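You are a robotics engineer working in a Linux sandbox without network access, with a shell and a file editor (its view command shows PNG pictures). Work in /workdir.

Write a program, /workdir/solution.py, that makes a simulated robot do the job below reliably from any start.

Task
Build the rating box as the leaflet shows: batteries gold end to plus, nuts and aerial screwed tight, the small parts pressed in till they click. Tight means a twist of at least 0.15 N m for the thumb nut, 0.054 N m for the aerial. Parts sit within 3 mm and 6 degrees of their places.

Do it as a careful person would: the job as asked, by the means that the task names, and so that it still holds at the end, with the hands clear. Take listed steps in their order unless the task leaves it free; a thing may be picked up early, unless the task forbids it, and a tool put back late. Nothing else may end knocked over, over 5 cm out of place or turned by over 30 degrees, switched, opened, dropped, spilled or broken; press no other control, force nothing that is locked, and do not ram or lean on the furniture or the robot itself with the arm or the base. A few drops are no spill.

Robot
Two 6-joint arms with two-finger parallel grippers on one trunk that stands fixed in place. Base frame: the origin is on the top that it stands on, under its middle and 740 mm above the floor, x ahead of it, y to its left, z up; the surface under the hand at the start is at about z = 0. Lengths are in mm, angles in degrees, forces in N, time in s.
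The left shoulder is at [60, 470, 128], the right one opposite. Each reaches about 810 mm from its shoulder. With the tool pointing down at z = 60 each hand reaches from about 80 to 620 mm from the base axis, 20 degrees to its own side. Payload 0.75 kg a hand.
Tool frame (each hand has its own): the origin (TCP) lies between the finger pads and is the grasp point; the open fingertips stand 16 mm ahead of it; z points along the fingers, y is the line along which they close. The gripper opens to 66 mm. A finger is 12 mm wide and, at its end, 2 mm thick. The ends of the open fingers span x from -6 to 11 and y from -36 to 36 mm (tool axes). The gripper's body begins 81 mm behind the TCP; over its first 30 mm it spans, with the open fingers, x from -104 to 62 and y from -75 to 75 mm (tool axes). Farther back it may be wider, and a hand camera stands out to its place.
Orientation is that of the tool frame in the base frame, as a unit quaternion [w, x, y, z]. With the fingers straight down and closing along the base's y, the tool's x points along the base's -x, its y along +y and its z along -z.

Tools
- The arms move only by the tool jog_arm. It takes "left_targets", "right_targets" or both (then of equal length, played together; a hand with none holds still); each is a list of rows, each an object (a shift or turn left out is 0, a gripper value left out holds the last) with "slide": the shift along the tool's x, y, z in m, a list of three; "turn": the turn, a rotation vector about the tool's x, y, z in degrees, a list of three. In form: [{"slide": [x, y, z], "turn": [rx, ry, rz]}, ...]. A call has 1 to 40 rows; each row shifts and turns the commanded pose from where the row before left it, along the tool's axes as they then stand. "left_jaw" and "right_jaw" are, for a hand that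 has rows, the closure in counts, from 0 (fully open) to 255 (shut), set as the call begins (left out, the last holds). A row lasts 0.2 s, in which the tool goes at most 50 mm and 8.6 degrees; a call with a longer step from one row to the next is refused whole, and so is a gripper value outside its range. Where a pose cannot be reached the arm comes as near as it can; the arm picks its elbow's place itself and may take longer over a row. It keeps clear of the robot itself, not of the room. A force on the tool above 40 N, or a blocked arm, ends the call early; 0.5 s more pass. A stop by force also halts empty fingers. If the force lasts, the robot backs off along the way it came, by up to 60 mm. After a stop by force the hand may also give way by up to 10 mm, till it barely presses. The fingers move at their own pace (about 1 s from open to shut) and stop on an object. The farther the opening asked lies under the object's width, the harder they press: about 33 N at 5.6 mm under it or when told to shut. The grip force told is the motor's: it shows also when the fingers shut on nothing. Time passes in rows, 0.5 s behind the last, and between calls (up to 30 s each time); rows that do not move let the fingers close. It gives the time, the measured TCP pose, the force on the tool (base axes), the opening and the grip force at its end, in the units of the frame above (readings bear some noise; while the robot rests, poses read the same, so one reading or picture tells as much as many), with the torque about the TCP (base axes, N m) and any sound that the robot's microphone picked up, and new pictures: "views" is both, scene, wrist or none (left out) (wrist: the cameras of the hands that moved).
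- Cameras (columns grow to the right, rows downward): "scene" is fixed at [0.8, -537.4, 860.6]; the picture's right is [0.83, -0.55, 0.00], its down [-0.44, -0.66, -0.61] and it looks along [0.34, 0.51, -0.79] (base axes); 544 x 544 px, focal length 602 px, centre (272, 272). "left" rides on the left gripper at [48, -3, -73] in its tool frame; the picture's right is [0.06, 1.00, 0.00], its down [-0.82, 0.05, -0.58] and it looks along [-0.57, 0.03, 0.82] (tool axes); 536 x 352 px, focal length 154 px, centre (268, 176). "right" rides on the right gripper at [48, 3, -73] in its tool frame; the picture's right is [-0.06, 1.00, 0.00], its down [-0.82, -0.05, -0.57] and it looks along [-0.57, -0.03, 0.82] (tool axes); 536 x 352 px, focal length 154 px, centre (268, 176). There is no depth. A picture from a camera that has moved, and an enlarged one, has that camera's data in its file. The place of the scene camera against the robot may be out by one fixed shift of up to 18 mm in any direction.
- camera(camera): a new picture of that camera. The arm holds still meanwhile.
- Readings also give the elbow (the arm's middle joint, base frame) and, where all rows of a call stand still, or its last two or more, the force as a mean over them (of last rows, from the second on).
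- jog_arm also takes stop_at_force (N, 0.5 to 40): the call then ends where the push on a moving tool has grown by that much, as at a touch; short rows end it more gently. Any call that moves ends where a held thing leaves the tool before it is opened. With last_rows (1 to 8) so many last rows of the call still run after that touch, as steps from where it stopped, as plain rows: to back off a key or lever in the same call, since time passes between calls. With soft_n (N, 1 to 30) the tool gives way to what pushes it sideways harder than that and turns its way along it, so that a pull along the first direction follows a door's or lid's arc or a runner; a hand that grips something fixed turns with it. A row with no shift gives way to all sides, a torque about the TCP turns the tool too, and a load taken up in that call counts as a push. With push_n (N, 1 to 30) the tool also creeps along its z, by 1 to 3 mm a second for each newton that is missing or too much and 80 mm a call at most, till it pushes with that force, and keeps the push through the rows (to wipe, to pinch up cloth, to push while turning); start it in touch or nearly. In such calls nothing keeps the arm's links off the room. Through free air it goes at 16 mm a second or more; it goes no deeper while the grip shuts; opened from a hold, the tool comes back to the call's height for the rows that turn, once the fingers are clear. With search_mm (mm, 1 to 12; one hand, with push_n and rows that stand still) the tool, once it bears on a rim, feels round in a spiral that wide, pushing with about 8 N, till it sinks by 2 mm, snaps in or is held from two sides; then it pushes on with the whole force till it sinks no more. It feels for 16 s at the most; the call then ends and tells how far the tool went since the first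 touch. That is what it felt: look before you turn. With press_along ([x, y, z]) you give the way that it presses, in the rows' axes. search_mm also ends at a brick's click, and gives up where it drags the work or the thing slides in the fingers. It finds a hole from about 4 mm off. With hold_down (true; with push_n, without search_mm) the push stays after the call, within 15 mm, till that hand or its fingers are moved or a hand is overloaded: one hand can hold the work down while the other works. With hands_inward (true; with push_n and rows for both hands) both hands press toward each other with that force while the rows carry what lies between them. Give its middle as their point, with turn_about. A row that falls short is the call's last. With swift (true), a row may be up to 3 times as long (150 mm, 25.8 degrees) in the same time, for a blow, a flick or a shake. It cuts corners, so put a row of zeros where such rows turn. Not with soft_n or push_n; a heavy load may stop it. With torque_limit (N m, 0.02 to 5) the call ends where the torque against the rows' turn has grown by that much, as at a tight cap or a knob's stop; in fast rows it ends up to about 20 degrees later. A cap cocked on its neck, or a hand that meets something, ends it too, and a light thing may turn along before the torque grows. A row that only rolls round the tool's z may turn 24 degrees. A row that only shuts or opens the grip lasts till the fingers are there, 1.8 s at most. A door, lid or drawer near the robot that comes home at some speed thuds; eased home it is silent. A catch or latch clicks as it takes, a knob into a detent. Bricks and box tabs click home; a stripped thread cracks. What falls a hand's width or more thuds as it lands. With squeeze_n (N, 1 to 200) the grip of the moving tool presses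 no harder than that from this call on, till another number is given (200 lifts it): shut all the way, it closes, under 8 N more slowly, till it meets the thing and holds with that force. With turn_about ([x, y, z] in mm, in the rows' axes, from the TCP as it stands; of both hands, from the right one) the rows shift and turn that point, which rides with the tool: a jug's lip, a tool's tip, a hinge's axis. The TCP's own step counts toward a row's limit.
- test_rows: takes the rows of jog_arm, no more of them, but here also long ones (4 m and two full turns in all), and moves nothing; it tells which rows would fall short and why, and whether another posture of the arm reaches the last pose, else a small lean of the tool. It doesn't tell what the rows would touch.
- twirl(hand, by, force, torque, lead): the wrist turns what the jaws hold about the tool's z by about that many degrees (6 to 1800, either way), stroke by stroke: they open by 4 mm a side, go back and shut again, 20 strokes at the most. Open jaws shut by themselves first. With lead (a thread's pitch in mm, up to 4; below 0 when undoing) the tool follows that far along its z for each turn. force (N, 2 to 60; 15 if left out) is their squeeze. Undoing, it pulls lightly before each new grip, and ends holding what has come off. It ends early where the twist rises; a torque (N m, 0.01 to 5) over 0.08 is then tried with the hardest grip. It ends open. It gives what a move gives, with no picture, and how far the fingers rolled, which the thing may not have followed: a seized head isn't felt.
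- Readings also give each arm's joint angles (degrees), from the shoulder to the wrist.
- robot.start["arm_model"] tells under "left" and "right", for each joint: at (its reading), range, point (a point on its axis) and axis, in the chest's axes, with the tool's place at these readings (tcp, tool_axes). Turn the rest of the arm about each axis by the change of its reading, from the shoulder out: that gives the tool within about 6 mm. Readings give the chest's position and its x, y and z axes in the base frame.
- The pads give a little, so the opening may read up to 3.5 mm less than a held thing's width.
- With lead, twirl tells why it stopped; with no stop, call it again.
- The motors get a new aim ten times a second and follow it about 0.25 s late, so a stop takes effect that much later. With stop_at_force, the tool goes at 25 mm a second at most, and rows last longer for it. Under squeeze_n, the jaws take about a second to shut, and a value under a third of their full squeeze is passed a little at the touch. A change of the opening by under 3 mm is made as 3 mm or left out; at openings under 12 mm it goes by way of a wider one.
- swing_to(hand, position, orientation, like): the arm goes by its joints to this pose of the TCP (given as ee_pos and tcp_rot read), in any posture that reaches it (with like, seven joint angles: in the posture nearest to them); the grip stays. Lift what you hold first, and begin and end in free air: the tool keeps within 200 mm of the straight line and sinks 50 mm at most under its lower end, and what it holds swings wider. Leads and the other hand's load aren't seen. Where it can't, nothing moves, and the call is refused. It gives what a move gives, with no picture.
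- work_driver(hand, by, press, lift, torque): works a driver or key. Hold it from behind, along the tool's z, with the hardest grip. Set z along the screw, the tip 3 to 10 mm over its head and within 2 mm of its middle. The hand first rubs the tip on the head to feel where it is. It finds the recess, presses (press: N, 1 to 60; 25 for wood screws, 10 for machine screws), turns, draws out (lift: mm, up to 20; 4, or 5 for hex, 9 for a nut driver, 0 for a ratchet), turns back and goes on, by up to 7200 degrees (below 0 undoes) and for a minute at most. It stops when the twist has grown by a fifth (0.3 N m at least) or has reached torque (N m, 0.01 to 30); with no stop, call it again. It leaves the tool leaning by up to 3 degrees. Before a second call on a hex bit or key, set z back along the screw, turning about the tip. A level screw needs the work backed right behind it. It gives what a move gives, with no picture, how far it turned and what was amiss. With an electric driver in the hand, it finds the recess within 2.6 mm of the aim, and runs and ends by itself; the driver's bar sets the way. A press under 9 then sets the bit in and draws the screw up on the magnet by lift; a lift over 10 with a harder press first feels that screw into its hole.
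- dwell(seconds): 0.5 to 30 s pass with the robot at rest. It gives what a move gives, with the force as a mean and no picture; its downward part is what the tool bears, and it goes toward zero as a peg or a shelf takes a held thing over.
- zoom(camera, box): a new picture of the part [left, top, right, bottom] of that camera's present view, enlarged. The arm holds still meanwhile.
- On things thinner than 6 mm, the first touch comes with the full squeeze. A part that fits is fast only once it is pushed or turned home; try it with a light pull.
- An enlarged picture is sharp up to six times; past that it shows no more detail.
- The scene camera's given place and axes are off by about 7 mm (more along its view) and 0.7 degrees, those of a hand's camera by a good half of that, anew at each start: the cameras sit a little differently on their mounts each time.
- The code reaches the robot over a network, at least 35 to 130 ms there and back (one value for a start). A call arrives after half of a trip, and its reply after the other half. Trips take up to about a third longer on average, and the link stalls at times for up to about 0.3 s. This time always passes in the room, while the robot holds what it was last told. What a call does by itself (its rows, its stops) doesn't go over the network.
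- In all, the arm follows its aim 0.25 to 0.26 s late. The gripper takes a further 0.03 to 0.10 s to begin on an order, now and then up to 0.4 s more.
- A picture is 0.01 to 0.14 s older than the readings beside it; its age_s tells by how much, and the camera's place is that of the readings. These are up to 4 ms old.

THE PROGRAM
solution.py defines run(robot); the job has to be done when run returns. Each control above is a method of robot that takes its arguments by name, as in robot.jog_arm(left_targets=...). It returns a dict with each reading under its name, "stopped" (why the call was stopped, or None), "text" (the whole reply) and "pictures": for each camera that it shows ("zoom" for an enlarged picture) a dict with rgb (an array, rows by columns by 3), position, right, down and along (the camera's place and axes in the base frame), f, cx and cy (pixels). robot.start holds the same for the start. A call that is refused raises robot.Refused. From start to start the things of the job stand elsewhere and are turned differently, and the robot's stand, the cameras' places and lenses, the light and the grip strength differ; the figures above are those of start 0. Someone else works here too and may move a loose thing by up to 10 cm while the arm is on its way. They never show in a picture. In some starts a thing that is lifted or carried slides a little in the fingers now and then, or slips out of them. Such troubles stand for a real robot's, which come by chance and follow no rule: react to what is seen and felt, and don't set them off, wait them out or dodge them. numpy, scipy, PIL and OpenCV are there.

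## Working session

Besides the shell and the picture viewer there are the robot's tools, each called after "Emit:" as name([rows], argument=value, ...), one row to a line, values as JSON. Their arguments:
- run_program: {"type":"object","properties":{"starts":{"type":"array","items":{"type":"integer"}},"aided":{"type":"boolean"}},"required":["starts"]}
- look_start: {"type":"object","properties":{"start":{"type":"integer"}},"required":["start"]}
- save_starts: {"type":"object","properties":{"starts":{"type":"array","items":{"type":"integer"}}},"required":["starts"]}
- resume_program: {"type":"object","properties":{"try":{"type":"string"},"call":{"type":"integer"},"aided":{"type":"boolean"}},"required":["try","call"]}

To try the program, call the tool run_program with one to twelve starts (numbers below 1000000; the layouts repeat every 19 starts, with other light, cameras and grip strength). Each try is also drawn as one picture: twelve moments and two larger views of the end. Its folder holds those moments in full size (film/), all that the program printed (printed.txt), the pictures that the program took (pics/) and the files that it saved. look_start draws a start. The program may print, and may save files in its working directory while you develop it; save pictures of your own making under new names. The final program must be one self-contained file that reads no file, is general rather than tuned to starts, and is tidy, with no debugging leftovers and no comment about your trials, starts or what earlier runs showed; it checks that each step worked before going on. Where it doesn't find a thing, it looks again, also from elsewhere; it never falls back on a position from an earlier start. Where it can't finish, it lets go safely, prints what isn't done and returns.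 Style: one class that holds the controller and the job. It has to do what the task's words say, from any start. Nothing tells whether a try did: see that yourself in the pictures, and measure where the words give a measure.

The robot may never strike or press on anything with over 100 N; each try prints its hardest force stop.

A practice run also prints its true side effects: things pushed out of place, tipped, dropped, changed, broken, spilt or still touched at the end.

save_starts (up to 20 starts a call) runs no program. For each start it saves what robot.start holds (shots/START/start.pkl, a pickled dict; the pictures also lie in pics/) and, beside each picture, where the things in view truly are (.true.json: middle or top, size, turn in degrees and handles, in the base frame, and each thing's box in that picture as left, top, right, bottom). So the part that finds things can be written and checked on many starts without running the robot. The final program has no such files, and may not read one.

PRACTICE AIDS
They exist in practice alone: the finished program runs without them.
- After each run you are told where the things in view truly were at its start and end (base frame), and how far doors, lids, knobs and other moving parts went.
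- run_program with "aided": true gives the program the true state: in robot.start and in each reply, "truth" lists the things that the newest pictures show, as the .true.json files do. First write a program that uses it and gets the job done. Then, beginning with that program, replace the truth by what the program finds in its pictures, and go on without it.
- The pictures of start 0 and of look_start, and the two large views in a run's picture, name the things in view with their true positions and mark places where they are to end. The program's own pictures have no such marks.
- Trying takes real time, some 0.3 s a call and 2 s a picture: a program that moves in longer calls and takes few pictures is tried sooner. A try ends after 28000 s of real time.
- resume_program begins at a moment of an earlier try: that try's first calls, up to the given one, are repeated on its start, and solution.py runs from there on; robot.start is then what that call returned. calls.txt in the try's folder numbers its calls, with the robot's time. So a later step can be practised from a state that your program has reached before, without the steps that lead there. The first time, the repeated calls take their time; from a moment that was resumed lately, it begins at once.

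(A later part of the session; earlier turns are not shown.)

```bash
cd /workdir && cat src/d_class.py src/e_motion.py
```

```text
# ---------------------------------------------------------------- the controller and the job

JOINT_ERROR = (0.4, 0.4, 0.4, 2.5, 2.5, 2.5)
JOINT_PLAY = np.array([0.08, 0.12, 0.12, 0.6, 0.6, 0.4])
JOINT_GIVE = (0.0, 0.08, 0.12, 1.2, 1.2, 0.0)
BASE_ERROR = (4.0, 4.0, 2.5)
MOUNT_ERROR = (3.5, 3.0, 4.5, 0.3, 0.3, 0.3)
STANDOFF = 42.0  # above a grip, where the hand stops to look
JAW_SLACK = 12.0
STOPOVER_COST = 4.0
FINGER_BOX = [134, 100, 402, 276]
OVERVIEW_BOX = [148, 0, 388, 158]
VIEWS = (  # x, y to the hand's own side, yaw, pitch; the second round looks behind the tall things
    ((250, 120, 0, 0), (310, 120, 0, -25), (310, 370, 0, -25), (250, 370, 0, 0), (190, 300, 0, 10), (160, 120, 0, 10)),
    ((400, 330, -90, -10), (420, 200, -90, -25), (420, 400, -45, -20), (280, 250, -90, -10), (180, 230, -90, -10), (230, 330, 90, 0)))


class RatingBox:
    """Keeps one joint estimate of the arms' errors and the things' poses, and does the job with it."""

    def __init__(self, robot):
        self.robot = robot
        self.covariance = np.zeros((0, 0))
        self.arms = {hand: self.new_arm(hand) for hand in SIDE}
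        self.things = [self.new_thing(kind) for kind in KINDS]
        self.chassis, self.hood, self.board = self.things[:3]
        self.fixtures = [(SHAPES["mast"], pose())] + [(SHAPES["arm base"], pose(*at[:2])) for at in SHOULDER.values()]
        self.clutter = np.ones(GRID_SIZE, bool)
        self.rehearsal = None
        self.clicked = False

    def new_slot(self, deviations):
        first = len(self.covariance)
        self.covariance = block_diag(self.covariance, np.diag(np.square(deviations)))
        return slice(first, len(self.covariance))

    def new_thing(self, kind):
        return SimpleNamespace(kind=kind, shape=SHAPES[kind], parent=None, pose=None, slot=self.new_slot(np.zeros(6)),
                               last_place=np.array([300.0, 0.0, 0.0]), cover=[], fitted=False)

    def new_arm(self, hand):
        start = self.robot.start
        q = read_joints(hand, start)
        mount = inverse(tool_at(hand, q)) @ camera_pose(start["pictures"][hand])
        return SimpleNamespace(
            q=q, aim=q - SAG * weight_torques(hand, q), lead=np.zeros(6), opening=start[hand + "_opening"],
            force=np.zeros(3), torque=np.zeros(3), load=None, errors=np.zeros(21), given_mount=mount, seen_at=q,
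            focus=start["pictures"][hand]["f"], size=np.array(start["pictures"][hand]["rgb"].shape[1::-1]),
            slot=self.new_slot(np.concatenate([JOINT_ERROR, JOINT_PLAY, JOINT_GIVE, BASE_ERROR])),
            camera=SimpleNamespace(parent=hand, pose=mount, slot=self.new_slot(MOUNT_ERROR)))

    # ------------------------------------------------------------ the estimate

    def bend(self, hand, q):
        """How far the joints truly are from these readings."""
        errors = self.arms[hand].errors
        return errors[:6] + errors[6:12] + errors[12:18] * weight_torques(hand, q)

    def locate(self, frame):
        """The true pose of a hand, camera or thing, and how it moves with each estimated error."""
        effects = np.zeros((6, len(self.covariance)))
        if frame is None:
            return np.eye(4), effects
        if isinstance(frame, str):
            arm = self.arms[frame]
            q = arm.q + self.bend(frame, arm.q)
            joints = joint_effects(frame, q)
            effects[:, arm.slot] = np.hstack([joints, joints, joints * weight_torques(frame, arm.q), np.eye(6, 3)])
            return shifted(tool_at(frame, q), *arm.errors[18:]), effects
        parent, effects = self.locate(frame.parent)
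        placed = parent @ frame.pose
        effects = levered(effects, placed[:3, 3] - parent[:3, 3])
        effects[:, frame.slot] += np.kron(np.eye(2), parent[:3, :3])
        return placed, effects

    def where(self, frame):
        return self.locate(frame)[0]

    def holder(self, thing):
        return thing.parent if isinstance(thing.parent, str) else None

    def root(self, thing):
        """The thing at the bottom of the assembly that this one belongs to."""
        return thing if thing.parent is None or self.holder(thing) else self.root(thing.parent)

    def known(self):
        return [thing for thing in self.things if self.root(thing).pose is not None]

    def put(self, thing, parent, placed, deviations):
        """Starts a new estimate of a thing's pose in its parent's frame."""
        thing.parent, thing.pose = parent, placed
        self.pin(thing.slot)
        self.loosen(thing, deviations)

    def pin(self, slot):
        self.covariance[slot] = 0
        self.covariance[:, slot] = 0

    def loosen(self, thing, deviations):
        self.covariance[thing.slot, thing.slot] += np.diag(np.square(deviations))

    def rattle(self, hand, kept):
        """Forgets all but this share of where the joints lie within their play."""
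        arm = self.arms[hand]
        play = slice(arm.slot.start + 6, arm.slot.start + 12)
        arm.errors[6:12] *= kept
        self.covariance[play] *= kept
        self.covariance[:, play] *= kept
        self.covariance[play, play] += np.diag((1 - kept ** 2) * JOINT_PLAY ** 2)

    def snapshot(self):
        frames = self.known() + [arm.camera for arm in self.arms.values()]
        return self.covariance.copy(), [(frame, frame.pose) for frame in frames], [arm.errors.copy() for arm in self.arms.values()]

    def restore(self, snapshot):
        self.covariance, frames, errors = snapshot
        for frame, placed in frames:
            if frame.pose is not None:
                frame.pose = placed
        for arm, each in zip(self.arms.values(), errors):
            arm.errors = each

    def against_camera(self, picture, frame):
        """A frame's pose, and its movement relative to the picture's camera for each estimated error."""
        picture.camera, camera_effects = self.locate(self.arms[picture.hand].camera)
        placed, effects = self.locate(frame)
        return placed, effects - levered(camera_effects, placed[:3, 3] - picture.camera[:3, 3])

    def absorb(self, effects, fit, floor, final=True):
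        """Takes an edge fit into the estimate; floor is the covariance that no fit gets below."""
        damping = np.linalg.inv(np.eye(6) + fit.certainty @ floor)
        certainty, evidence = damping @ fit.certainty, damping @ fit.evidence
        shared = self.covariance @ effects.T
        gain = shared @ np.linalg.inv(np.eye(6) + certainty @ effects @ shared)
        change = gain @ evidence
        for arm in self.arms.values():
            arm.errors += change[arm.slot]
        for frame in self.known() + [arm.camera for arm in self.arms.values()]:
            frame.pose = displaced(frame.pose, change[frame.slot])
        if final:
            covariance = self.covariance - gain @ certainty @ shared.T
            self.covariance = (covariance + covariance.T) / 2

    # ------------------------------------------------------------ seeing

    def develop(self, hand, shot):
        """Turns a hand camera's shot into a picture to measure in."""
        arm = self.arms[hand]
        self.rattle(hand, math.exp(-norm(arm.q - arm.seen_at) / 150 - 0.002))
        arm.seen_at = arm.q
        rgb = cv2.GaussianBlur(shot["rgb"].astype(np.float32), (0, 0), 0.8)
        picture = SimpleNamespace(hand=hand, rgb=rgb, focus=shot["f"], centre=np.array([shot["cx"], shot["cy"]]) - 0.5,
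                                  q=arm.q, camera=arm.camera.pose, free=np.ones(rgb.shape[:2], bool))
        for side in (-1, 1):
            blot(picture.free, picture, finger_slices(arm.opening, side, (16, -44)), 1 + picture.focus / 150)
            blot(picture.free, picture, finger_root(arm.opening, side), 4)
        picture.camera = self.where(arm.camera)
        picture.colours = colour_maps(rgb, picture.free, picture.camera[2, 3] < 250)
        return picture

    def measure_mount(self, pictures):
        """Finds where a camera sits on its hand, from pictures of the fingers at different openings."""
        camera = self.arms[pictures[0][0].hand].camera
        shifts = np.mgrid[-14:14.1:1.4, -11.2:11.3:1.4, -16.8:16.9:1.4].reshape(3, -1).T
        contrast = 0
        for picture, opening in pictures:
            picture.camera, picture.free[:] = camera.pose, True
            lines = finger_edges(opening)[::2]
            normals = edge_offsets(picture, lines[:, :3], lines[:, 3:6], 1)[0]
            normals *= np.sign(((project(picture, lines[:, :3]) - project(picture, finger_core(lines, opening))) * normals)
                               .sum(1, keepdims=True))
            pixels = project(picture, lines[:, :3] - shifts[:, None])
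            light = np.log(picture.rgb.mean(2) + 10)
            outside, inside = (light[pixel_at(light, pixels + 4 * way * normals)[:2]] for way in (1, -1))
            contrast = contrast + np.clip(outside - inside, -0.5, 0.5).mean(1)
        self.put(camera, camera.parent, shifted(camera.pose, *shifts[contrast.argmax()]), MOUNT_ERROR)
        for reach, (picture, opening) in [(5, pictures[0]), (5, pictures[1])] * 2 + [(2, each) for each in pictures]:
            tool, effects = self.against_camera(picture, picture.hand)
            fit = fit_edges(picture, placed_edges(tool, finger_edges(opening)), tool[:3, 3],
                            effects @ self.covariance @ effects.T, np.zeros(6), np.linspace(reach, 1.8, 4))
            self.absorb(effects, fit, np.diag(np.square([0.08, 0.08, 0.08, 0.15, 0.15, 0.15])), final=reach == 2)
        return fit.share > 0.6

    def blocked(self, picture, points, thing, placed):
        """Which of these points on a thing in this pose lie behind another thing, or behind the other hand's fingers."""
        eye = picture.camera[:3, 3]
        covered = np.zeros(len(points), bool)
        pixels = project(picture, points)
        for shape, at in [(other.shape, self.where(other)) for other in self.known() if other is not thing] + [(thing.cover, placed)]:
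            if shape:
                box = project(picture, carry(at, corners(*bounds(shape))))
                if (box.max(0) > pixels.min(0)).all() and (box.min(0) < pixels.max(0)).all():
                    covered |= hidden(shape, carry(inverse(at), points), carry(inverse(at), eye))
        return covered

    def surround(self, picture, thing):
        """How well each pixel would do as the ground round a thing."""
        own = picture.colours[COLOURS.index(OWN_COLOUR[thing.kind])]
        blends_in = thing.parent is self.hood and OWN_COLOUR[thing.kind] == OWN_COLOUR["hood"]
        return np.maximum(picture.colours[-1], 0.7) * (1 - own * (not blends_in))

    def edges_of(self, picture, thing, placed, change):
        """The edges of a thing that the picture would show after this displacement, at its pose before it."""
        moved = displaced(placed, change)
        eye = picture.camera[:3, 3]
        edges = outline(thing.shape, carry(inverse(moved), eye), min(4.0 * norm(placed[:3, 3] - eye) / picture.focus, 3.0))
        edges = edges[in_view(picture, carry(moved, edges[:, :3]))]
        if len(edges):
            edges = edges[~self.blocked(picture, carry(moved, edges[:, :3]), thing, moved)]
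        return placed_edges(placed, edges)

    def match(self, picture, thing, placed, spread, tries, least):
        """Looks for a thing near a pose, by its colours and then its edges.

        Gives None if less than this share of it is in view, and else the best fit, with a score for its colours.
        """
        pattern = pattern_in(picture, thing.shape, placed)
        if pattern is None:
            return None
        clear = ~self.blocked(picture, pattern.points, thing, placed)
        if pattern.weights[clear & in_view(picture, pattern.points)].sum() < least:
            return None
        pattern = SimpleNamespace(points=pattern.points[clear], colours=pattern.colours[clear],
                                  weights=pattern.weights[clear] / pattern.weights[clear].sum())
        origin, surround, chance = placed[:3, 3], self.surround(picture, thing), np.random.default_rng(0)
        reach = np.clip(2.0 * picture.focus / norm(origin - picture.camera[:3, 3]), 3, 10)
        scale = root_of(spread)
        best = SimpleNamespace(merit=-1.0, score=0.0, share=0.0)
        for attempt in range(tries):
            if attempt % 4 == 0:
                start, score = best_change(picture, pattern, origin, spread, surround, chance)
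                edges = self.edges_of(picture, thing, placed, start)
            else:
                start = (attempt > 1) * (best.change + scale @ chance.normal(0, 0.4, 6))
            if (score < 0.56 and not self.holder(thing)) or len(edges) < 12:
                return best
            fit = fit_edges(picture, edges, origin, spread, start, np.linspace(reach * (1 - attempt % 2 / 2) + 0.5, 1.8, 5))
            points = carry(displaced(placed, fit.change) @ inverse(placed), pattern.points)
            fit.seen = pattern.weights @ in_view(picture, points)
            fit.score = 0.5 + (likeness(picture, pattern, points, surround) - 0.5) / max(fit.seen, 0.3)
            fit.merit = fit.score + fit.share - 0.004 * norm(np.linalg.pinv(scale, 1e-4) @ fit.change) ** 2
            best = max(best, fit, key=lambda each: each.merit)
        edges = self.edges_of(picture, thing, placed, best.change)
        if len(edges) >= 12:
            vars(best).update(vars(fit_edges(picture, edges, origin, spread, best.change, (2.5, 1.8, 1.8))))
        return best

    def track(self, picture, thing, least=0.3):
        """Measures a thing that should be in the picture. Gives True, False, or None if too little of it shows."""
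        before = self.snapshot()
        for last in (False, True):
            placed, effects = self.against_camera(picture, thing)
            fit = self.match(picture, thing, placed, effects @ self.covariance @ effects.T, 16, least)
            if fit is None or fit.share < 0.42 or (fit.score < 0.6 and not (self.holder(thing) and fit.share > 0.6)):
                self.restore(before)
                return fit and False
            sight = placed[:3, 3] - picture.camera[:3, 3]
            floor = np.diag(np.square([0.12] * 3 + [math.degrees(0.35 / fit.extent) + 0.03] * 3))
            floor[:3, :3] += np.outer(sight, sight) * (0.5 * norm(sight) / picture.focus / fit.extent + (0.15 if thing.cover else 0.006)) ** 2
            final = last or (norm(fit.change[:3]) < 5 and norm(fit.change[3:]) < 2)
            self.absorb(effects, fit, floor, final)
            if final:
                picture.camera = self.where(self.arms[picture.hand].camera)
                return True

    def open_table(self, picture, but=None):
        """The pixels that neither the robot nor a known thing covers."""
        allowed = picture.free.copy()
        for shape, placed in self.fixtures + [(thing.shape, self.where(thing)) for thing in self.known() if thing is not but]:
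            for solid in shape[:2]:
                top = min(solid.high[2], max(picture.camera[2, 3] - 120, 60))
                blot(allowed, picture, carry(placed, rim_points(solid, top)), 0)
        return allowed

    def spot(self, picture, thing, rests, allowed, tries=1):
        """Where on the table the picture may show this thing: (score, pose), the best first."""
        found = []
        for rest in rests:
            for guess, deviations in table_guesses(picture, thing.kind, rest, allowed, self.surround(picture, thing)):
                self.put(thing, None, guess, (300, 300, 0, 0, 0, 0))
                effects = self.against_camera(picture, thing)[1]
                spread = effects @ self.covariance @ effects.T
                sideways = np.eye(6)[[0, 1, 5]]
                spread -= spread @ sideways.T @ np.linalg.solve(sideways @ spread @ sideways.T + 1e-3 * np.eye(3), sideways @ spread)
                spread += np.diag(np.square(deviations))
                fit = self.match(picture, thing, guess, spread, tries, 0.35)
                if fit is not None and fit.score > 0.6:
                    flat = displaced(guess, fit.change * (1, 1, 0, 0, 0, 1))
                    edges = 0.3 if tries == 1 else 0.6
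                    found.append((((1 - edges) * fit.score + edges * fit.share) * (0.9 + 0.1 * fit.seen), flat))
                thing.pose = None
        return sorted(found, key=lambda each: -each[0])

    # ------------------------------------------------------------ moving

    def take_in(self, reply):
        for hand, arm in self.arms.items():
            arm.q, arm.opening = read_joints(hand, reply), reply[hand + "_opening"]
            arm.force, arm.torque = np.array(reply[hand + "_wrist_force"]), np.array(reply[hand + "_wrist_torque"])
        self.clicked |= "snap" in str(reply.get("heard"))
        for arm in self.arms.values():
            thing = arm.load
            if thing is not None and arm.opening < 3:
                self.lose(thing)
                raise RuntimeError(f"the {thing.kind} slipped out of the fingers")
        return reply

    def joints_for(self, hand, tool, near=None):
        """The readings at which the tool truly has this pose."""
        q = joints_at(hand, shifted(tool, *-self.arms[hand].errors[18:]), near)
        if q is None:
            raise RuntimeError("a pose is out of reach")
        return q - self.bend(hand, q)

    def anchor(self, hand, trust=1.0):
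        """Reckons from the readings what the arm is being told, when it touches nothing."""
        self.arms[hand].aim = self.arms[hand].aim + trust * (self.bearing(hand) - self.arms[hand].aim)

    def aims_along(self, hand, path):
        """What to tell the joints so that, despite weight and friction, they pass these readings."""
        arm = self.arms[hand]
        aims = []
        for before, q in zip([arm.q] + path, path):
            arm.lead = np.clip(arm.lead + (q - before) / 0.25, -1, 1)
            aims.append(q - SAG * weight_torques(hand, q) + FRICTION * arm.lead)
        return aims

    def send(self, hand, aims, pace=45.0, rest=1, opening=None, **options):
        """Commands an arm through these aims, at so many mm a row."""
        arm = self.arms[hand]
        rows = []
        for aim in aims:
            rows += rows_between(hand, arm.aim, aim, pace)
            arm.aim = aim
        rows += [{}] * rest
        if opening is not None:
            options[hand + "_jaw"] = jaw_counts(opening)
        for first in range(0, len(rows), 40):
            reply = self.take_in(self.robot.jog_arm(**{hand + "_targets": rows[first:first + 40]}, **options))
            if reply["stopped"]:
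                break
        return reply

    def drift(self, hand, aims, trust=1.0, **options):
        """Commands an arm through these aims in free air."""
        reply = self.send(hand, aims, **options)
        self.anchor(hand, trust)
        if reply["stopped"]:
            raise RuntimeError(f"the {hand} arm was stopped: {reply['stopped']}")

    def glide(self, hand, path, **options):
        """Moves through free air along these readings."""
        self.drift(hand, self.aims_along(hand, path), **options)

    def line_to(self, hand, tool):
        """Readings along a straight way to a pose."""
        start = self.where(hand)
        change = np.concatenate([tool[:3, 3] - start[:3, 3], turn_of(tool[:3, :3] @ start[:3, :3].T)])
        count = 1 + int(norm(change[:3]) / 25 + norm(change[3:]) / 8)
        return [self.joints_for(hand, displaced(start, change * (step + 1) / count), self.arms[hand].q) for step in range(count)]

    def rise(self, hand, by, **options):
        goal = shifted(self.where(hand), z=by)
        for _ in range(3):
            self.glide(hand, self.line_to(hand, goal), **options)
            if (goal - self.where(hand))[2, 3] < 4 + by / 8:
                return

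    def set_jaws(self, hand, opening, **options):
        return self.send(hand, [], opening=opening, **options)

    def settle(self, hand, tool, within=0.9, reach=10.0, **options):
        """Comes down onto a pose from above, again and again till it is there. A turn counts as it does at this reach."""
        arm = self.arms[hand]
        for attempt in range(14):
            goal, above = (self.joints_for(hand, shifted(tool, z=lift), arm.q) for lift in (0, 10))
            arm.lead = np.clip((goal - above) / 0.25, -1, 1)
            top, end = (q - SAG * weight_torques(hand, q) for q in (above, goal))
            shake = [top - FRICTION * (arm.lead - swing * (1 - np.abs(arm.lead))) for swing in (2.2, 2.2, -1.6, -1.6, 1.05, 1.05)]
            self.drift(hand, shake + [end + FRICTION * arm.lead], trust=0.7 if attempt else 1.0, pace=8, **options)
            now = self.where(hand)
            miss = np.append((now - tool)[:3, 3] * (1, 1, 0.3), math.radians(turn_of(now @ inverse(tool))[2]) * reach)
            if norm(miss) < within * (1 + attempt / 12):
                return

    def bearing(self, hand, force=(0, 0, 0), torque=(0, 0, 0)):
        """What the joints have to be told for the tool to bear this load where it stands."""
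        arm = self.arms[hand]
        effects = joint_effects(hand, arm.q)
        loads = np.degrees(effects[:3]).T @ force / 1000 + effects[3:].T @ torque
        return arm.q - SAG * weight_torques(hand, arm.q) + FRICTION * arm.lead - GIVE * loads

    def press(self, hand, force, rows=8, **options):
        """Pushes down with this force. Before a firm push the joints are told how far they will give, so that it bears straight."""
        arm = self.arms[hand]
        aims = [self.bearing(hand, (0, 0, force))] if force >= 10 else []
        down = -tool_at(hand, (aims + [arm.aim])[0])[2, :3]
        reply = self.send(hand, aims, pace=3, rest=rows, push_n=force, press_along=down.tolist(), **options)
        if reply["stopped"] or "search_mm" in options:
            arm.aim = self.bearing(hand, arm.force, arm.torque)
        else:
            told, felt = (tool_at(hand, q) for q in (arm.aim, self.bearing(hand, (0, 0, max(arm.force[2], 0)))))
            arm.aim = joints_at(hand, shifted(told, z=(felt - told)[2, 3]), arm.aim)
        return reply

    def relax(self, hand):
        """Aims the arm at where it stands, so that it presses on nothing and stays there when friction stops holding it."""
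        arm = self.arms[hand]
        arm.lead = np.zeros(6)
        for _ in range(3):
            self.send(hand, [self.bearing(hand)], pace=10, rest=2)
            if norm(arm.force) < 4:
                return
            arm.aim = self.bearing(hand, arm.force, arm.torque)

    def roll(self, hand, by, step, opening, **options):
        """Sets the fingers, and then rolls the wrist by so many degrees a row. Gives whether it was stopped."""
        arm = self.arms[hand]
        count = math.ceil(abs(by) / step)
        rows = [{}] * 2 + [{"turn": [0, 0, by / count]} for _ in range(count)]
        reply = self.take_in(self.robot.jog_arm(**{hand + "_targets": rows, hand + "_jaw": jaw_counts(opening)}, **options))
        arm.aim = arm.q if reply["stopped"] else arm.aim - (0, 0, 0, 0, 0, SIDE[hand] * by)
        return bool(reply["stopped"])

    def room(self, but=()):
        """Height maps of all that stands on the table, widened by each of GAPS."""
        standing = [thing for thing in self.known() if not self.holder(thing) and all(thing is not each for each in but)]
        heights = height_map(self.fixtures + [(thing.shape, self.where(thing)) for thing in standing])
        return [widened(heights, gap) for gap in GAPS]

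    def body(self, opening, load=None, grip=None):
        """Points on a hand and what it holds, in the tool's frame, and the headroom that each needs."""
        points = gripper_points(opening)
        margins = 0.1 * (FINGERTIP - points[:, 2])
        if load is not None:
            low, high = bounds(load.shape)
            held = np.mgrid[tuple(slice(one, two, (2 + int((two - one) / 12)) * 1j) for one, two in zip(low, high))]
            points = np.vstack([points, carry(grip, held.reshape(3, -1).T)])
        return points, np.concatenate([margins, np.zeros(len(points) - len(margins))])

    def travel(self, hand, tool, **options):
        """Goes to a pose in free air, over whatever stands in between."""
        arm = self.arms[hand]
        goal = self.joints_for(hand, tool)
        room = self.room()
        points, margins = self.body(arm.opening, arm.load, arm.load and arm.load.pose)

        def gap(one, two, headroom):
            steps = np.linspace(one, two, 3 + int(np.abs(two - one).max() / 1.5))
            clouds = np.array([carry(shifted(tool_at(hand, q + self.bend(hand, q)), *arm.errors[18:]), points) for q in steps])
            return clearance(room, clouds, margins + headroom).min()

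        ways = []
        for back, fold in ((0, 0), (4, 0), (8, 0), (14, 3), (20, 8), (28, 20), (36, 36)):
            ends = [np.clip(q + (0, -back, fold, 0, back - fold, 0), JOINT_LOW, JOINT_HIGH) for q in (arm.q, goal)]
            merit = min(gap(*ends, 22), 14 + 5 * min(gap(arm.q, ends[0], 0), gap(ends[1], goal, 0), 2))
            ways.append((merit - 0.05 * back, ends + [goal] if back else [goal]))
            if merit == GAPS[-1]:
                break
        self.glide(hand, max(ways, key=lambda way: way[0])[1], **options)

    def park(self, hand):
        side = SIDE[hand]
        goal = pointing_down(230, side * 430, 250)
        if norm((self.where(hand) - goal)[:3, 3]) > 40:
            self.travel(hand, goal)
```

```bash
cd /workdir && cat src/f_survey.py src/g_plan.py
```

```text
    # ------------------------------------------------------------ looking round

    def shoot(self, hand, box=None):
        reply = self.robot.zoom(camera=hand, box=box) if box else self.robot.camera(camera=hand)
        return self.develop(hand, next(iter(reply["pictures"].values())))

    def look_at(self, hand, points, margin=8.0, zoom=3.0):
        """An enlarged picture that holds these points with so many mm round them."""
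        arm = self.arms[hand]
        whole = SimpleNamespace(camera=self.where(arm.camera), focus=arm.focus, centre=arm.size / 2)
        pixels = np.clip(project(whole, np.vstack([points + shift for shift in corners((-margin,) * 3, (margin,) * 3)])), 0, arm.size)
        size = arm.size * np.clip((np.ptp(pixels, axis=0) / arm.size).max(), 1 / zoom, 1)
        corner = np.clip((pixels.min(0) + pixels.max(0) - size) / 2, 0, arm.size - size)
        return self.shoot(hand, np.rint([*corner, *(corner + size)]).astype(int).tolist())

    def calibrate(self, hand):
        """Measures where the hand's camera sits, over a plain part of the table."""
        arm = self.arms[hand]
        for x, y, yaw in ((200, 400, 0), (300, 420, -60), (280, 280, 50)):
            self.travel(hand, pointing_down(x, SIDE[hand] * y, 260, SIDE[hand] * yaw))
            pictures = []
            for opening in (10, FULL_OPENING):
                self.set_jaws(hand, opening, rest=3)
                pictures.append((self.shoot(hand, FINGER_BOX), arm.opening))
            arm.camera.pose = arm.given_mount
            if self.measure_mount(pictures):
                return
        raise RuntimeError(f"the {hand} camera does not show the fingers clearly")

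    def overview(self, hand, x, y, yaw, pitch):
        """Takes a picture from high up and measures the large things in it."""
        self.travel(hand, pointing_down(x, SIDE[hand] * y, 270, SIDE[hand] * yaw, pitch))
        picture = self.shoot(hand, OVERVIEW_BOX)
        self.take_stock(picture, (self.chassis, self.hood))
        return picture

    def take_stock(self, picture, things):
        for thing in things:
            if thing.pose is None:
                found = self.spot(picture, thing, laid_out(thing.kind), self.open_table(picture))
                if found and found[0][0] > 0.76:
                    self.put(thing, None, found[0][1], on_table(thing.kind, 30, 5))
            if thing.pose is not None:
                self.track(picture, thing)

    def recalled(self, pictures):
        """Goes through earlier pictures, with the estimate put back to the posture in which each was taken."""
        for picture in pictures:
            arm = self.arms[picture.hand]
            now, arm.q = arm.q, picture.q
            self.rattle(picture.hand, 0)
            picture.camera = self.where(arm.camera)
            yield picture
            arm.q = now
            self.rattle(picture.hand, 0)

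    def sort_out(self, pictures, wanted, rests):
        """Gives each wanted thing the place at which the pictures, taken together, show it best."""
        sightings = []
        for picture in self.recalled(pictures):
            picture.allowed = self.open_table(picture)
            for kind, thing in {thing.kind: thing for thing in wanted}.items():
                sightings += [(kind, *each, picture) for each in self.spot(picture, thing, rests(kind), picture.allowed)]
        ranked = []
        for kind, score, placed, _ in sightings:
            centre = middle_of(SHAPES[kind], placed)
            scores = []
            for picture in pictures:
                near = [each[1] for each in sightings if each[0] == kind and each[3] is picture
                        and norm(middle_of(SHAPES[kind], each[2]) - centre) < 24]
                rows, columns, inside = pixel_at(picture.allowed, project(picture, centre + corners((-12, -12, 0), (12, 12, 0))))
                if near or (inside & picture.allowed[rows, columns]).all():
                    scores.append(max(near, default=0.55))
            ranked.append((0.5 * score + 0.5 * np.mean(scores), kind, placed, centre))
        for score, kind, placed, centre in sorted(ranked, key=lambda each: -each[0]):
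            thing = next((each for each in wanted if each.kind == kind and each.pose is None), None)
            taken = any(distance_to(other.shape, carry(inverse(self.where(other)), centre[None]))[0] < 16 for other in self.known())
            if thing is not None and score > 0.7 and not taken:
                self.put(thing, None, placed, on_table(kind, 8, 5))
        for picture in self.recalled(pictures):
            for thing in wanted:
                if thing.pose is not None:
                    self.track(picture, thing, 0.7)

    def map_table(self, pictures):
        """Notes where the table is not plain, and finds the leaflet by the part of it that it covers."""
        points = grid_points()
        plain, bare, paper = np.zeros((3, *GRID_SIZE), bool)
        for picture in self.recalled(pictures):
            allowed = self.open_table(picture)
            rough = cv2.morphologyEx(np.log(picture.rgb.mean(2) + 10), cv2.MORPH_GRADIENT, np.ones((5, 5))) > 0.14
            rows, columns, inside = pixel_at(allowed, project(picture, points))
            wood, pale = (inside & (allowed & (picture.colours[COLOURS.index(name)] > 0.3))[rows, columns] for name in ("wood", "pale"))
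            plain |= widened((~wood | rough[rows, columns]).astype(np.uint8), 6) == 0
            bare |= wood
            paper |= pale
        self.clutter = ~plain & (widened(height_map([(self.hood.shape, self.hood.pose)]), 24) == 0)
        foot = leaflet_foot(np.where(bare, -1.0, paper))
        if foot is not None:
            self.fixtures.append((SHAPES["leaflet"], foot @ pose(ry=-LEAFLET_LEAN)))

    def survey(self):
        """Finds all the things on the table."""
        pictures = []
        mapped = False
        for views in VIEWS:
            for hand in SIDE:
                pictures += [self.overview(hand, *view) for view in views]
                self.park(hand)
            if self.chassis.pose is None or self.hood.pose is None:
                continue
            if not mapped:
                self.map_table(pictures)
                mapped = True
            self.sort_out(pictures, [thing for thing in self.things if thing.pose is None], laid_out)
            if len(self.known()) == len(self.things):
                return

    def lose(self, thing):
        """Forgets where a thing is, but for the place at which to begin looking for it."""
        thing.last_place = self.where(thing)[:3, 3]
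        for arm in self.arms.values():
            if arm.load is thing:
                arm.load = None
        thing.parent = thing.pose = None

    def examine(self, thing):
        """Finds out from near by how a thing lies. Gives whether it is there at all."""
        centre = middle_of(thing.shape, thing.pose)
        room, body = self.room(), self.body(FULL_OPENING)
        views = [(hand, pointing_down(*centre, yaw, pitch) @ pose(x=-12, z=-60)) for hand in SIDE for yaw in range(0, 360, 30) for pitch in PITCHES[:6]]
        hand, tool = min(views, key=lambda view: self.strain(*view, room, body))
        self.lose(thing)
        self.park(OTHER[hand])
        self.travel(hand, tool, opening=FULL_OPENING)
        picture = self.look_at(hand, centre[None], 15 + np.ptp(bounds(thing.shape), axis=0).max() / 2)
        found = self.spot(picture, thing, any_rest(thing.kind), self.open_table(picture), 8)
        if found and found[0][0] > 0.7:
            self.put(thing, None, found[0][1], (8, 8, 0.7, 1.5, 1.5, 5))
            if self.track(picture, thing):
                return True
        thing.pose = None
        return False

    def find(self, thing):
        """Looks for a thing all over the table, first where it last was."""
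        def distance(choice):
            hand, (x, y, yaw, pitch) = choice
            middle = carry(pointing_down(x, SIDE[hand] * y, 0, SIDE[hand] * yaw), (5 * pitch - 30, 0, 0))
            return norm((middle - thing.last_place)[:2]) + abs(yaw)

        choices = sorted(((hand, view) for hand in SIDE for views in VIEWS for view in views), key=distance)
        pictures = []
        for first in range(0, len(choices), 3):
            for hand, view in choices[first:first + 3]:
                self.park(OTHER[hand])
                pictures.append(self.overview(hand, *view))
            if thing.pose is None:
                self.sort_out(pictures[-6:], [thing], any_rest)
            if thing.pose is not None and (thing.kind in ("chassis", "hood") or self.examine(thing)):
                return
        raise RuntimeError(f"the {thing.kind} is nowhere to be seen")

    # ------------------------------------------------------------ choosing how to carry a thing

    def strain(self, hand, tool, room, body):
        """How awkward a tool pose and the way down to it are; infinite if they cannot be had."""
        if abs(tool[2, 1]) > 0.15 or tool[2, 2] > -0.5:
            return math.inf
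        postures = [joints_at(hand, shifted(tool, *-self.arms[hand].errors[18:] + (0, 0, lift))) for lift in (0, STANDOFF + 10)]
        if any(q is None for q in postures):
            return math.inf
        slack = np.minimum(postures - JOINT_LOW * (1, 1, 1, 1, 0, 1), JOINT_HIGH - postures).min(0) - (5, 3, 4, 10, 18, 12)
        gap = clearance(room, carry(tool, body[0]), body[1])
        if slack.min() < 0 or gap < 0:
            return math.inf
        lean = math.degrees(math.acos(min(-tool[2, 2], 1)))
        tight = np.square(ramp(slack, np.array([20, 10, 30, 40, 25, 40]), 0)) @ (1, 1, 5, 1, 1, 1)
        return (lean / 25) ** 2 + tight + 12 / (2 + gap) + 0.001 * abs(postures[0][5]) + 0.004 * abs(postures[0][3])

    def takes(self, thing, placed, room):
        """The best way to take a thing that lies in this pose, for each hand and grip."""
        grips = list(grips_of(thing.kind, placed))
        body = self.body(width_of(thing.kind, inverse(grips[0][1]) @ grips[0][2]) + JAW_SLACK)
        palm = body[0][body[0][:, 2] < -50]
        best = {}
        for name, spun, tool in grips:
            grip = inverse(spun) @ tool
            for hand in SIDE:
                cost = self.strain(hand, tool, room, body)
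                if cost < best.get((hand, name), (math.inf,))[0] and distance_to(thing.shape, carry(grip, palm)).min() > 8:
                    best[hand, name] = (cost, hand, spun, grip)
        return sorted(best.values(), key=lambda take: take[0])

    def best_move(self, thing, takes, target, room, final):
        """The easiest way from one of these takes to a target pose."""
        best = SimpleNamespace(cost=math.inf)
        for cost, hand, spun, grip in takes:
            if cost > best.cost or (final and thing.kind in THREADS and grip[2, 2] > -0.995):
                continue
            body = self.body(width_of(thing.kind, grip) + JAW_SLACK / 2)
            for goal in variants(thing.kind, target):
                total = cost + self.strain(hand, goal @ grip, room, body)
                if total < best.cost:
                    best = SimpleNamespace(cost=total, hand=hand, start=spun, grip=grip, goal=goal, final=final)
        return best

    def stopovers(self, thing, seat, room):
        """Poses on free table at which a thing might be put down on its way, the likeliest first."""
        here = self.where(thing)
        if thing.kind == "hood":
            rests = [pose(rz=heading(here) + turn) for turn in range(0, 360, 45)]
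        elif thing.kind == "battery":
            rests = [pose(rz=yaw) @ resting(thing.kind, pose(ry=90)) for yaw in range(0, 360, 30)]
        elif thing.kind in ROUND and (thing.pose[2, 2] > 0.8 if self.holder(thing) else here[2, 2] < -0.8):
            rests = [resting(thing.kind, pose(rx=180))]
        else:
            rests = [pose()] if thing.kind in ROUND else [pose(rz=yaw) for yaw in range(0, 360, 45)]
        spots = np.mgrid[90:531:20, -400:401:20, 0:1].reshape(3, -1).T
        hands = [min(SHOULDER.values(), key=lambda shoulder: norm(shoulder - each[:3, 3])) for each in (here, seat)]
        reach = np.array([np.linalg.norm((spots - shoulder)[:, :2], axis=1) for shoulder in hands])
        effort = (np.abs(reach - 380) ** 3).sum(0) + 1000 * np.linalg.norm(spots - here[:3, 3], axis=1)
        margin = 8 if thing.kind == "hood" else 24
        low, high = bounds(thing.shape)
        footprint = np.mgrid[tuple(slice(one - margin, two + margin, 9j if two - one < 99 else 50j) for one, two in zip(low, high))]
        taken = self.clutter | (room[2] > 0)
        found = []
        for rest in rests:
            free = ~taken[cells_of(spots[:, None] + carry(rest, footprint.reshape(3, -1).T))].any(1)
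            chosen = []
            for index in np.flatnonzero(free)[np.argsort(effort[free])]:
                if len(chosen) < 12 and all(norm(spots[index] - spots[other]) > 35 for other in chosen):
                    chosen.append(index)
            found += [(rank, pose(*spots[index]) @ rest) for rank, index in enumerate(chosen)]
        return [placed for _, placed in sorted(found, key=lambda each: each[0])][:60]

    def onward(self, thing, takes, seat, room):
        """The easiest way from one of these takes to the seat. A move with no goal passes the thing to the other hand."""
        best = self.best_move(thing, takes, seat, room, True)
        for cost, hand, spun, grip in takes:
            if grip[2, 2] > 0.8 and cost + STOPOVER_COST < best.cost:
                passed = [(cost + STOPOVER_COST, OTHER[hand], spun, upright_grip(thing.kind))]
                total = self.best_move(thing, passed, seat, room, True).cost
                if total < best.cost:
                    best = SimpleNamespace(cost=total, hand=hand, start=spun, grip=grip, goal=None, final=False)
        return best

    def plan(self, thing, seat):
        """The next move that brings a thing nearer to its seat: straight there, or to a place for a better grip."""
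        room, here = self.room(but=(thing,)), self.where(thing)
        takes = [(0.0, thing.parent, here, inverse(thing.pose))] if self.holder(thing) else self.takes(thing, here, room)
        best = self.onward(thing, takes, seat, room)
        score = best.cost
        for stop in self.stopovers(thing, seat, room) if score > STOPOVER_COST + 4 else ():
            first = self.best_move(thing, takes, stop, room, False)
            if first.cost + STOPOVER_COST < score:
                rest = min(self.onward(thing, self.takes(thing, stop, room), seat, room).cost, 100)
                if first.cost + STOPOVER_COST + rest < score:
                    best, score = first, first.cost + STOPOVER_COST + rest
        if math.isinf(score):
            raise RuntimeError(f"no hand can bring the {thing.kind} to its place")
        return best

    def meeting(self, giver, held, grips):
        """A pose in mid-air for a thing held so, and the one of these grips for the other hand, with both cameras looking down."""
        def merit(choice):
            tools = {giver: choice[0] @ held, OTHER[giver]: choice[0] @ choice[1]}
            postures = [joints_at(hand, tool) for hand, tool in tools.items()]
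            if any(q is None for q in postures):
                return -math.inf
            slack = np.minimum(postures - JOINT_LOW * (1, 1, 1, 1, 0, 1), JOINT_HIGH - postures) * (1, 1, 1, 0.5, 1, 0.5)
            return slack.min() + 5 * sum(tool[2, 0] for tool in tools.values())

        places = [pose(x, 0, 230, rx=90 * SIDE[giver]) @ pose(rz=roll) for x in (250, 270, 290) for roll in range(0, 360, 15)]
        return max(((placed, grip) for placed in places for grip in grips), key=merit)
```

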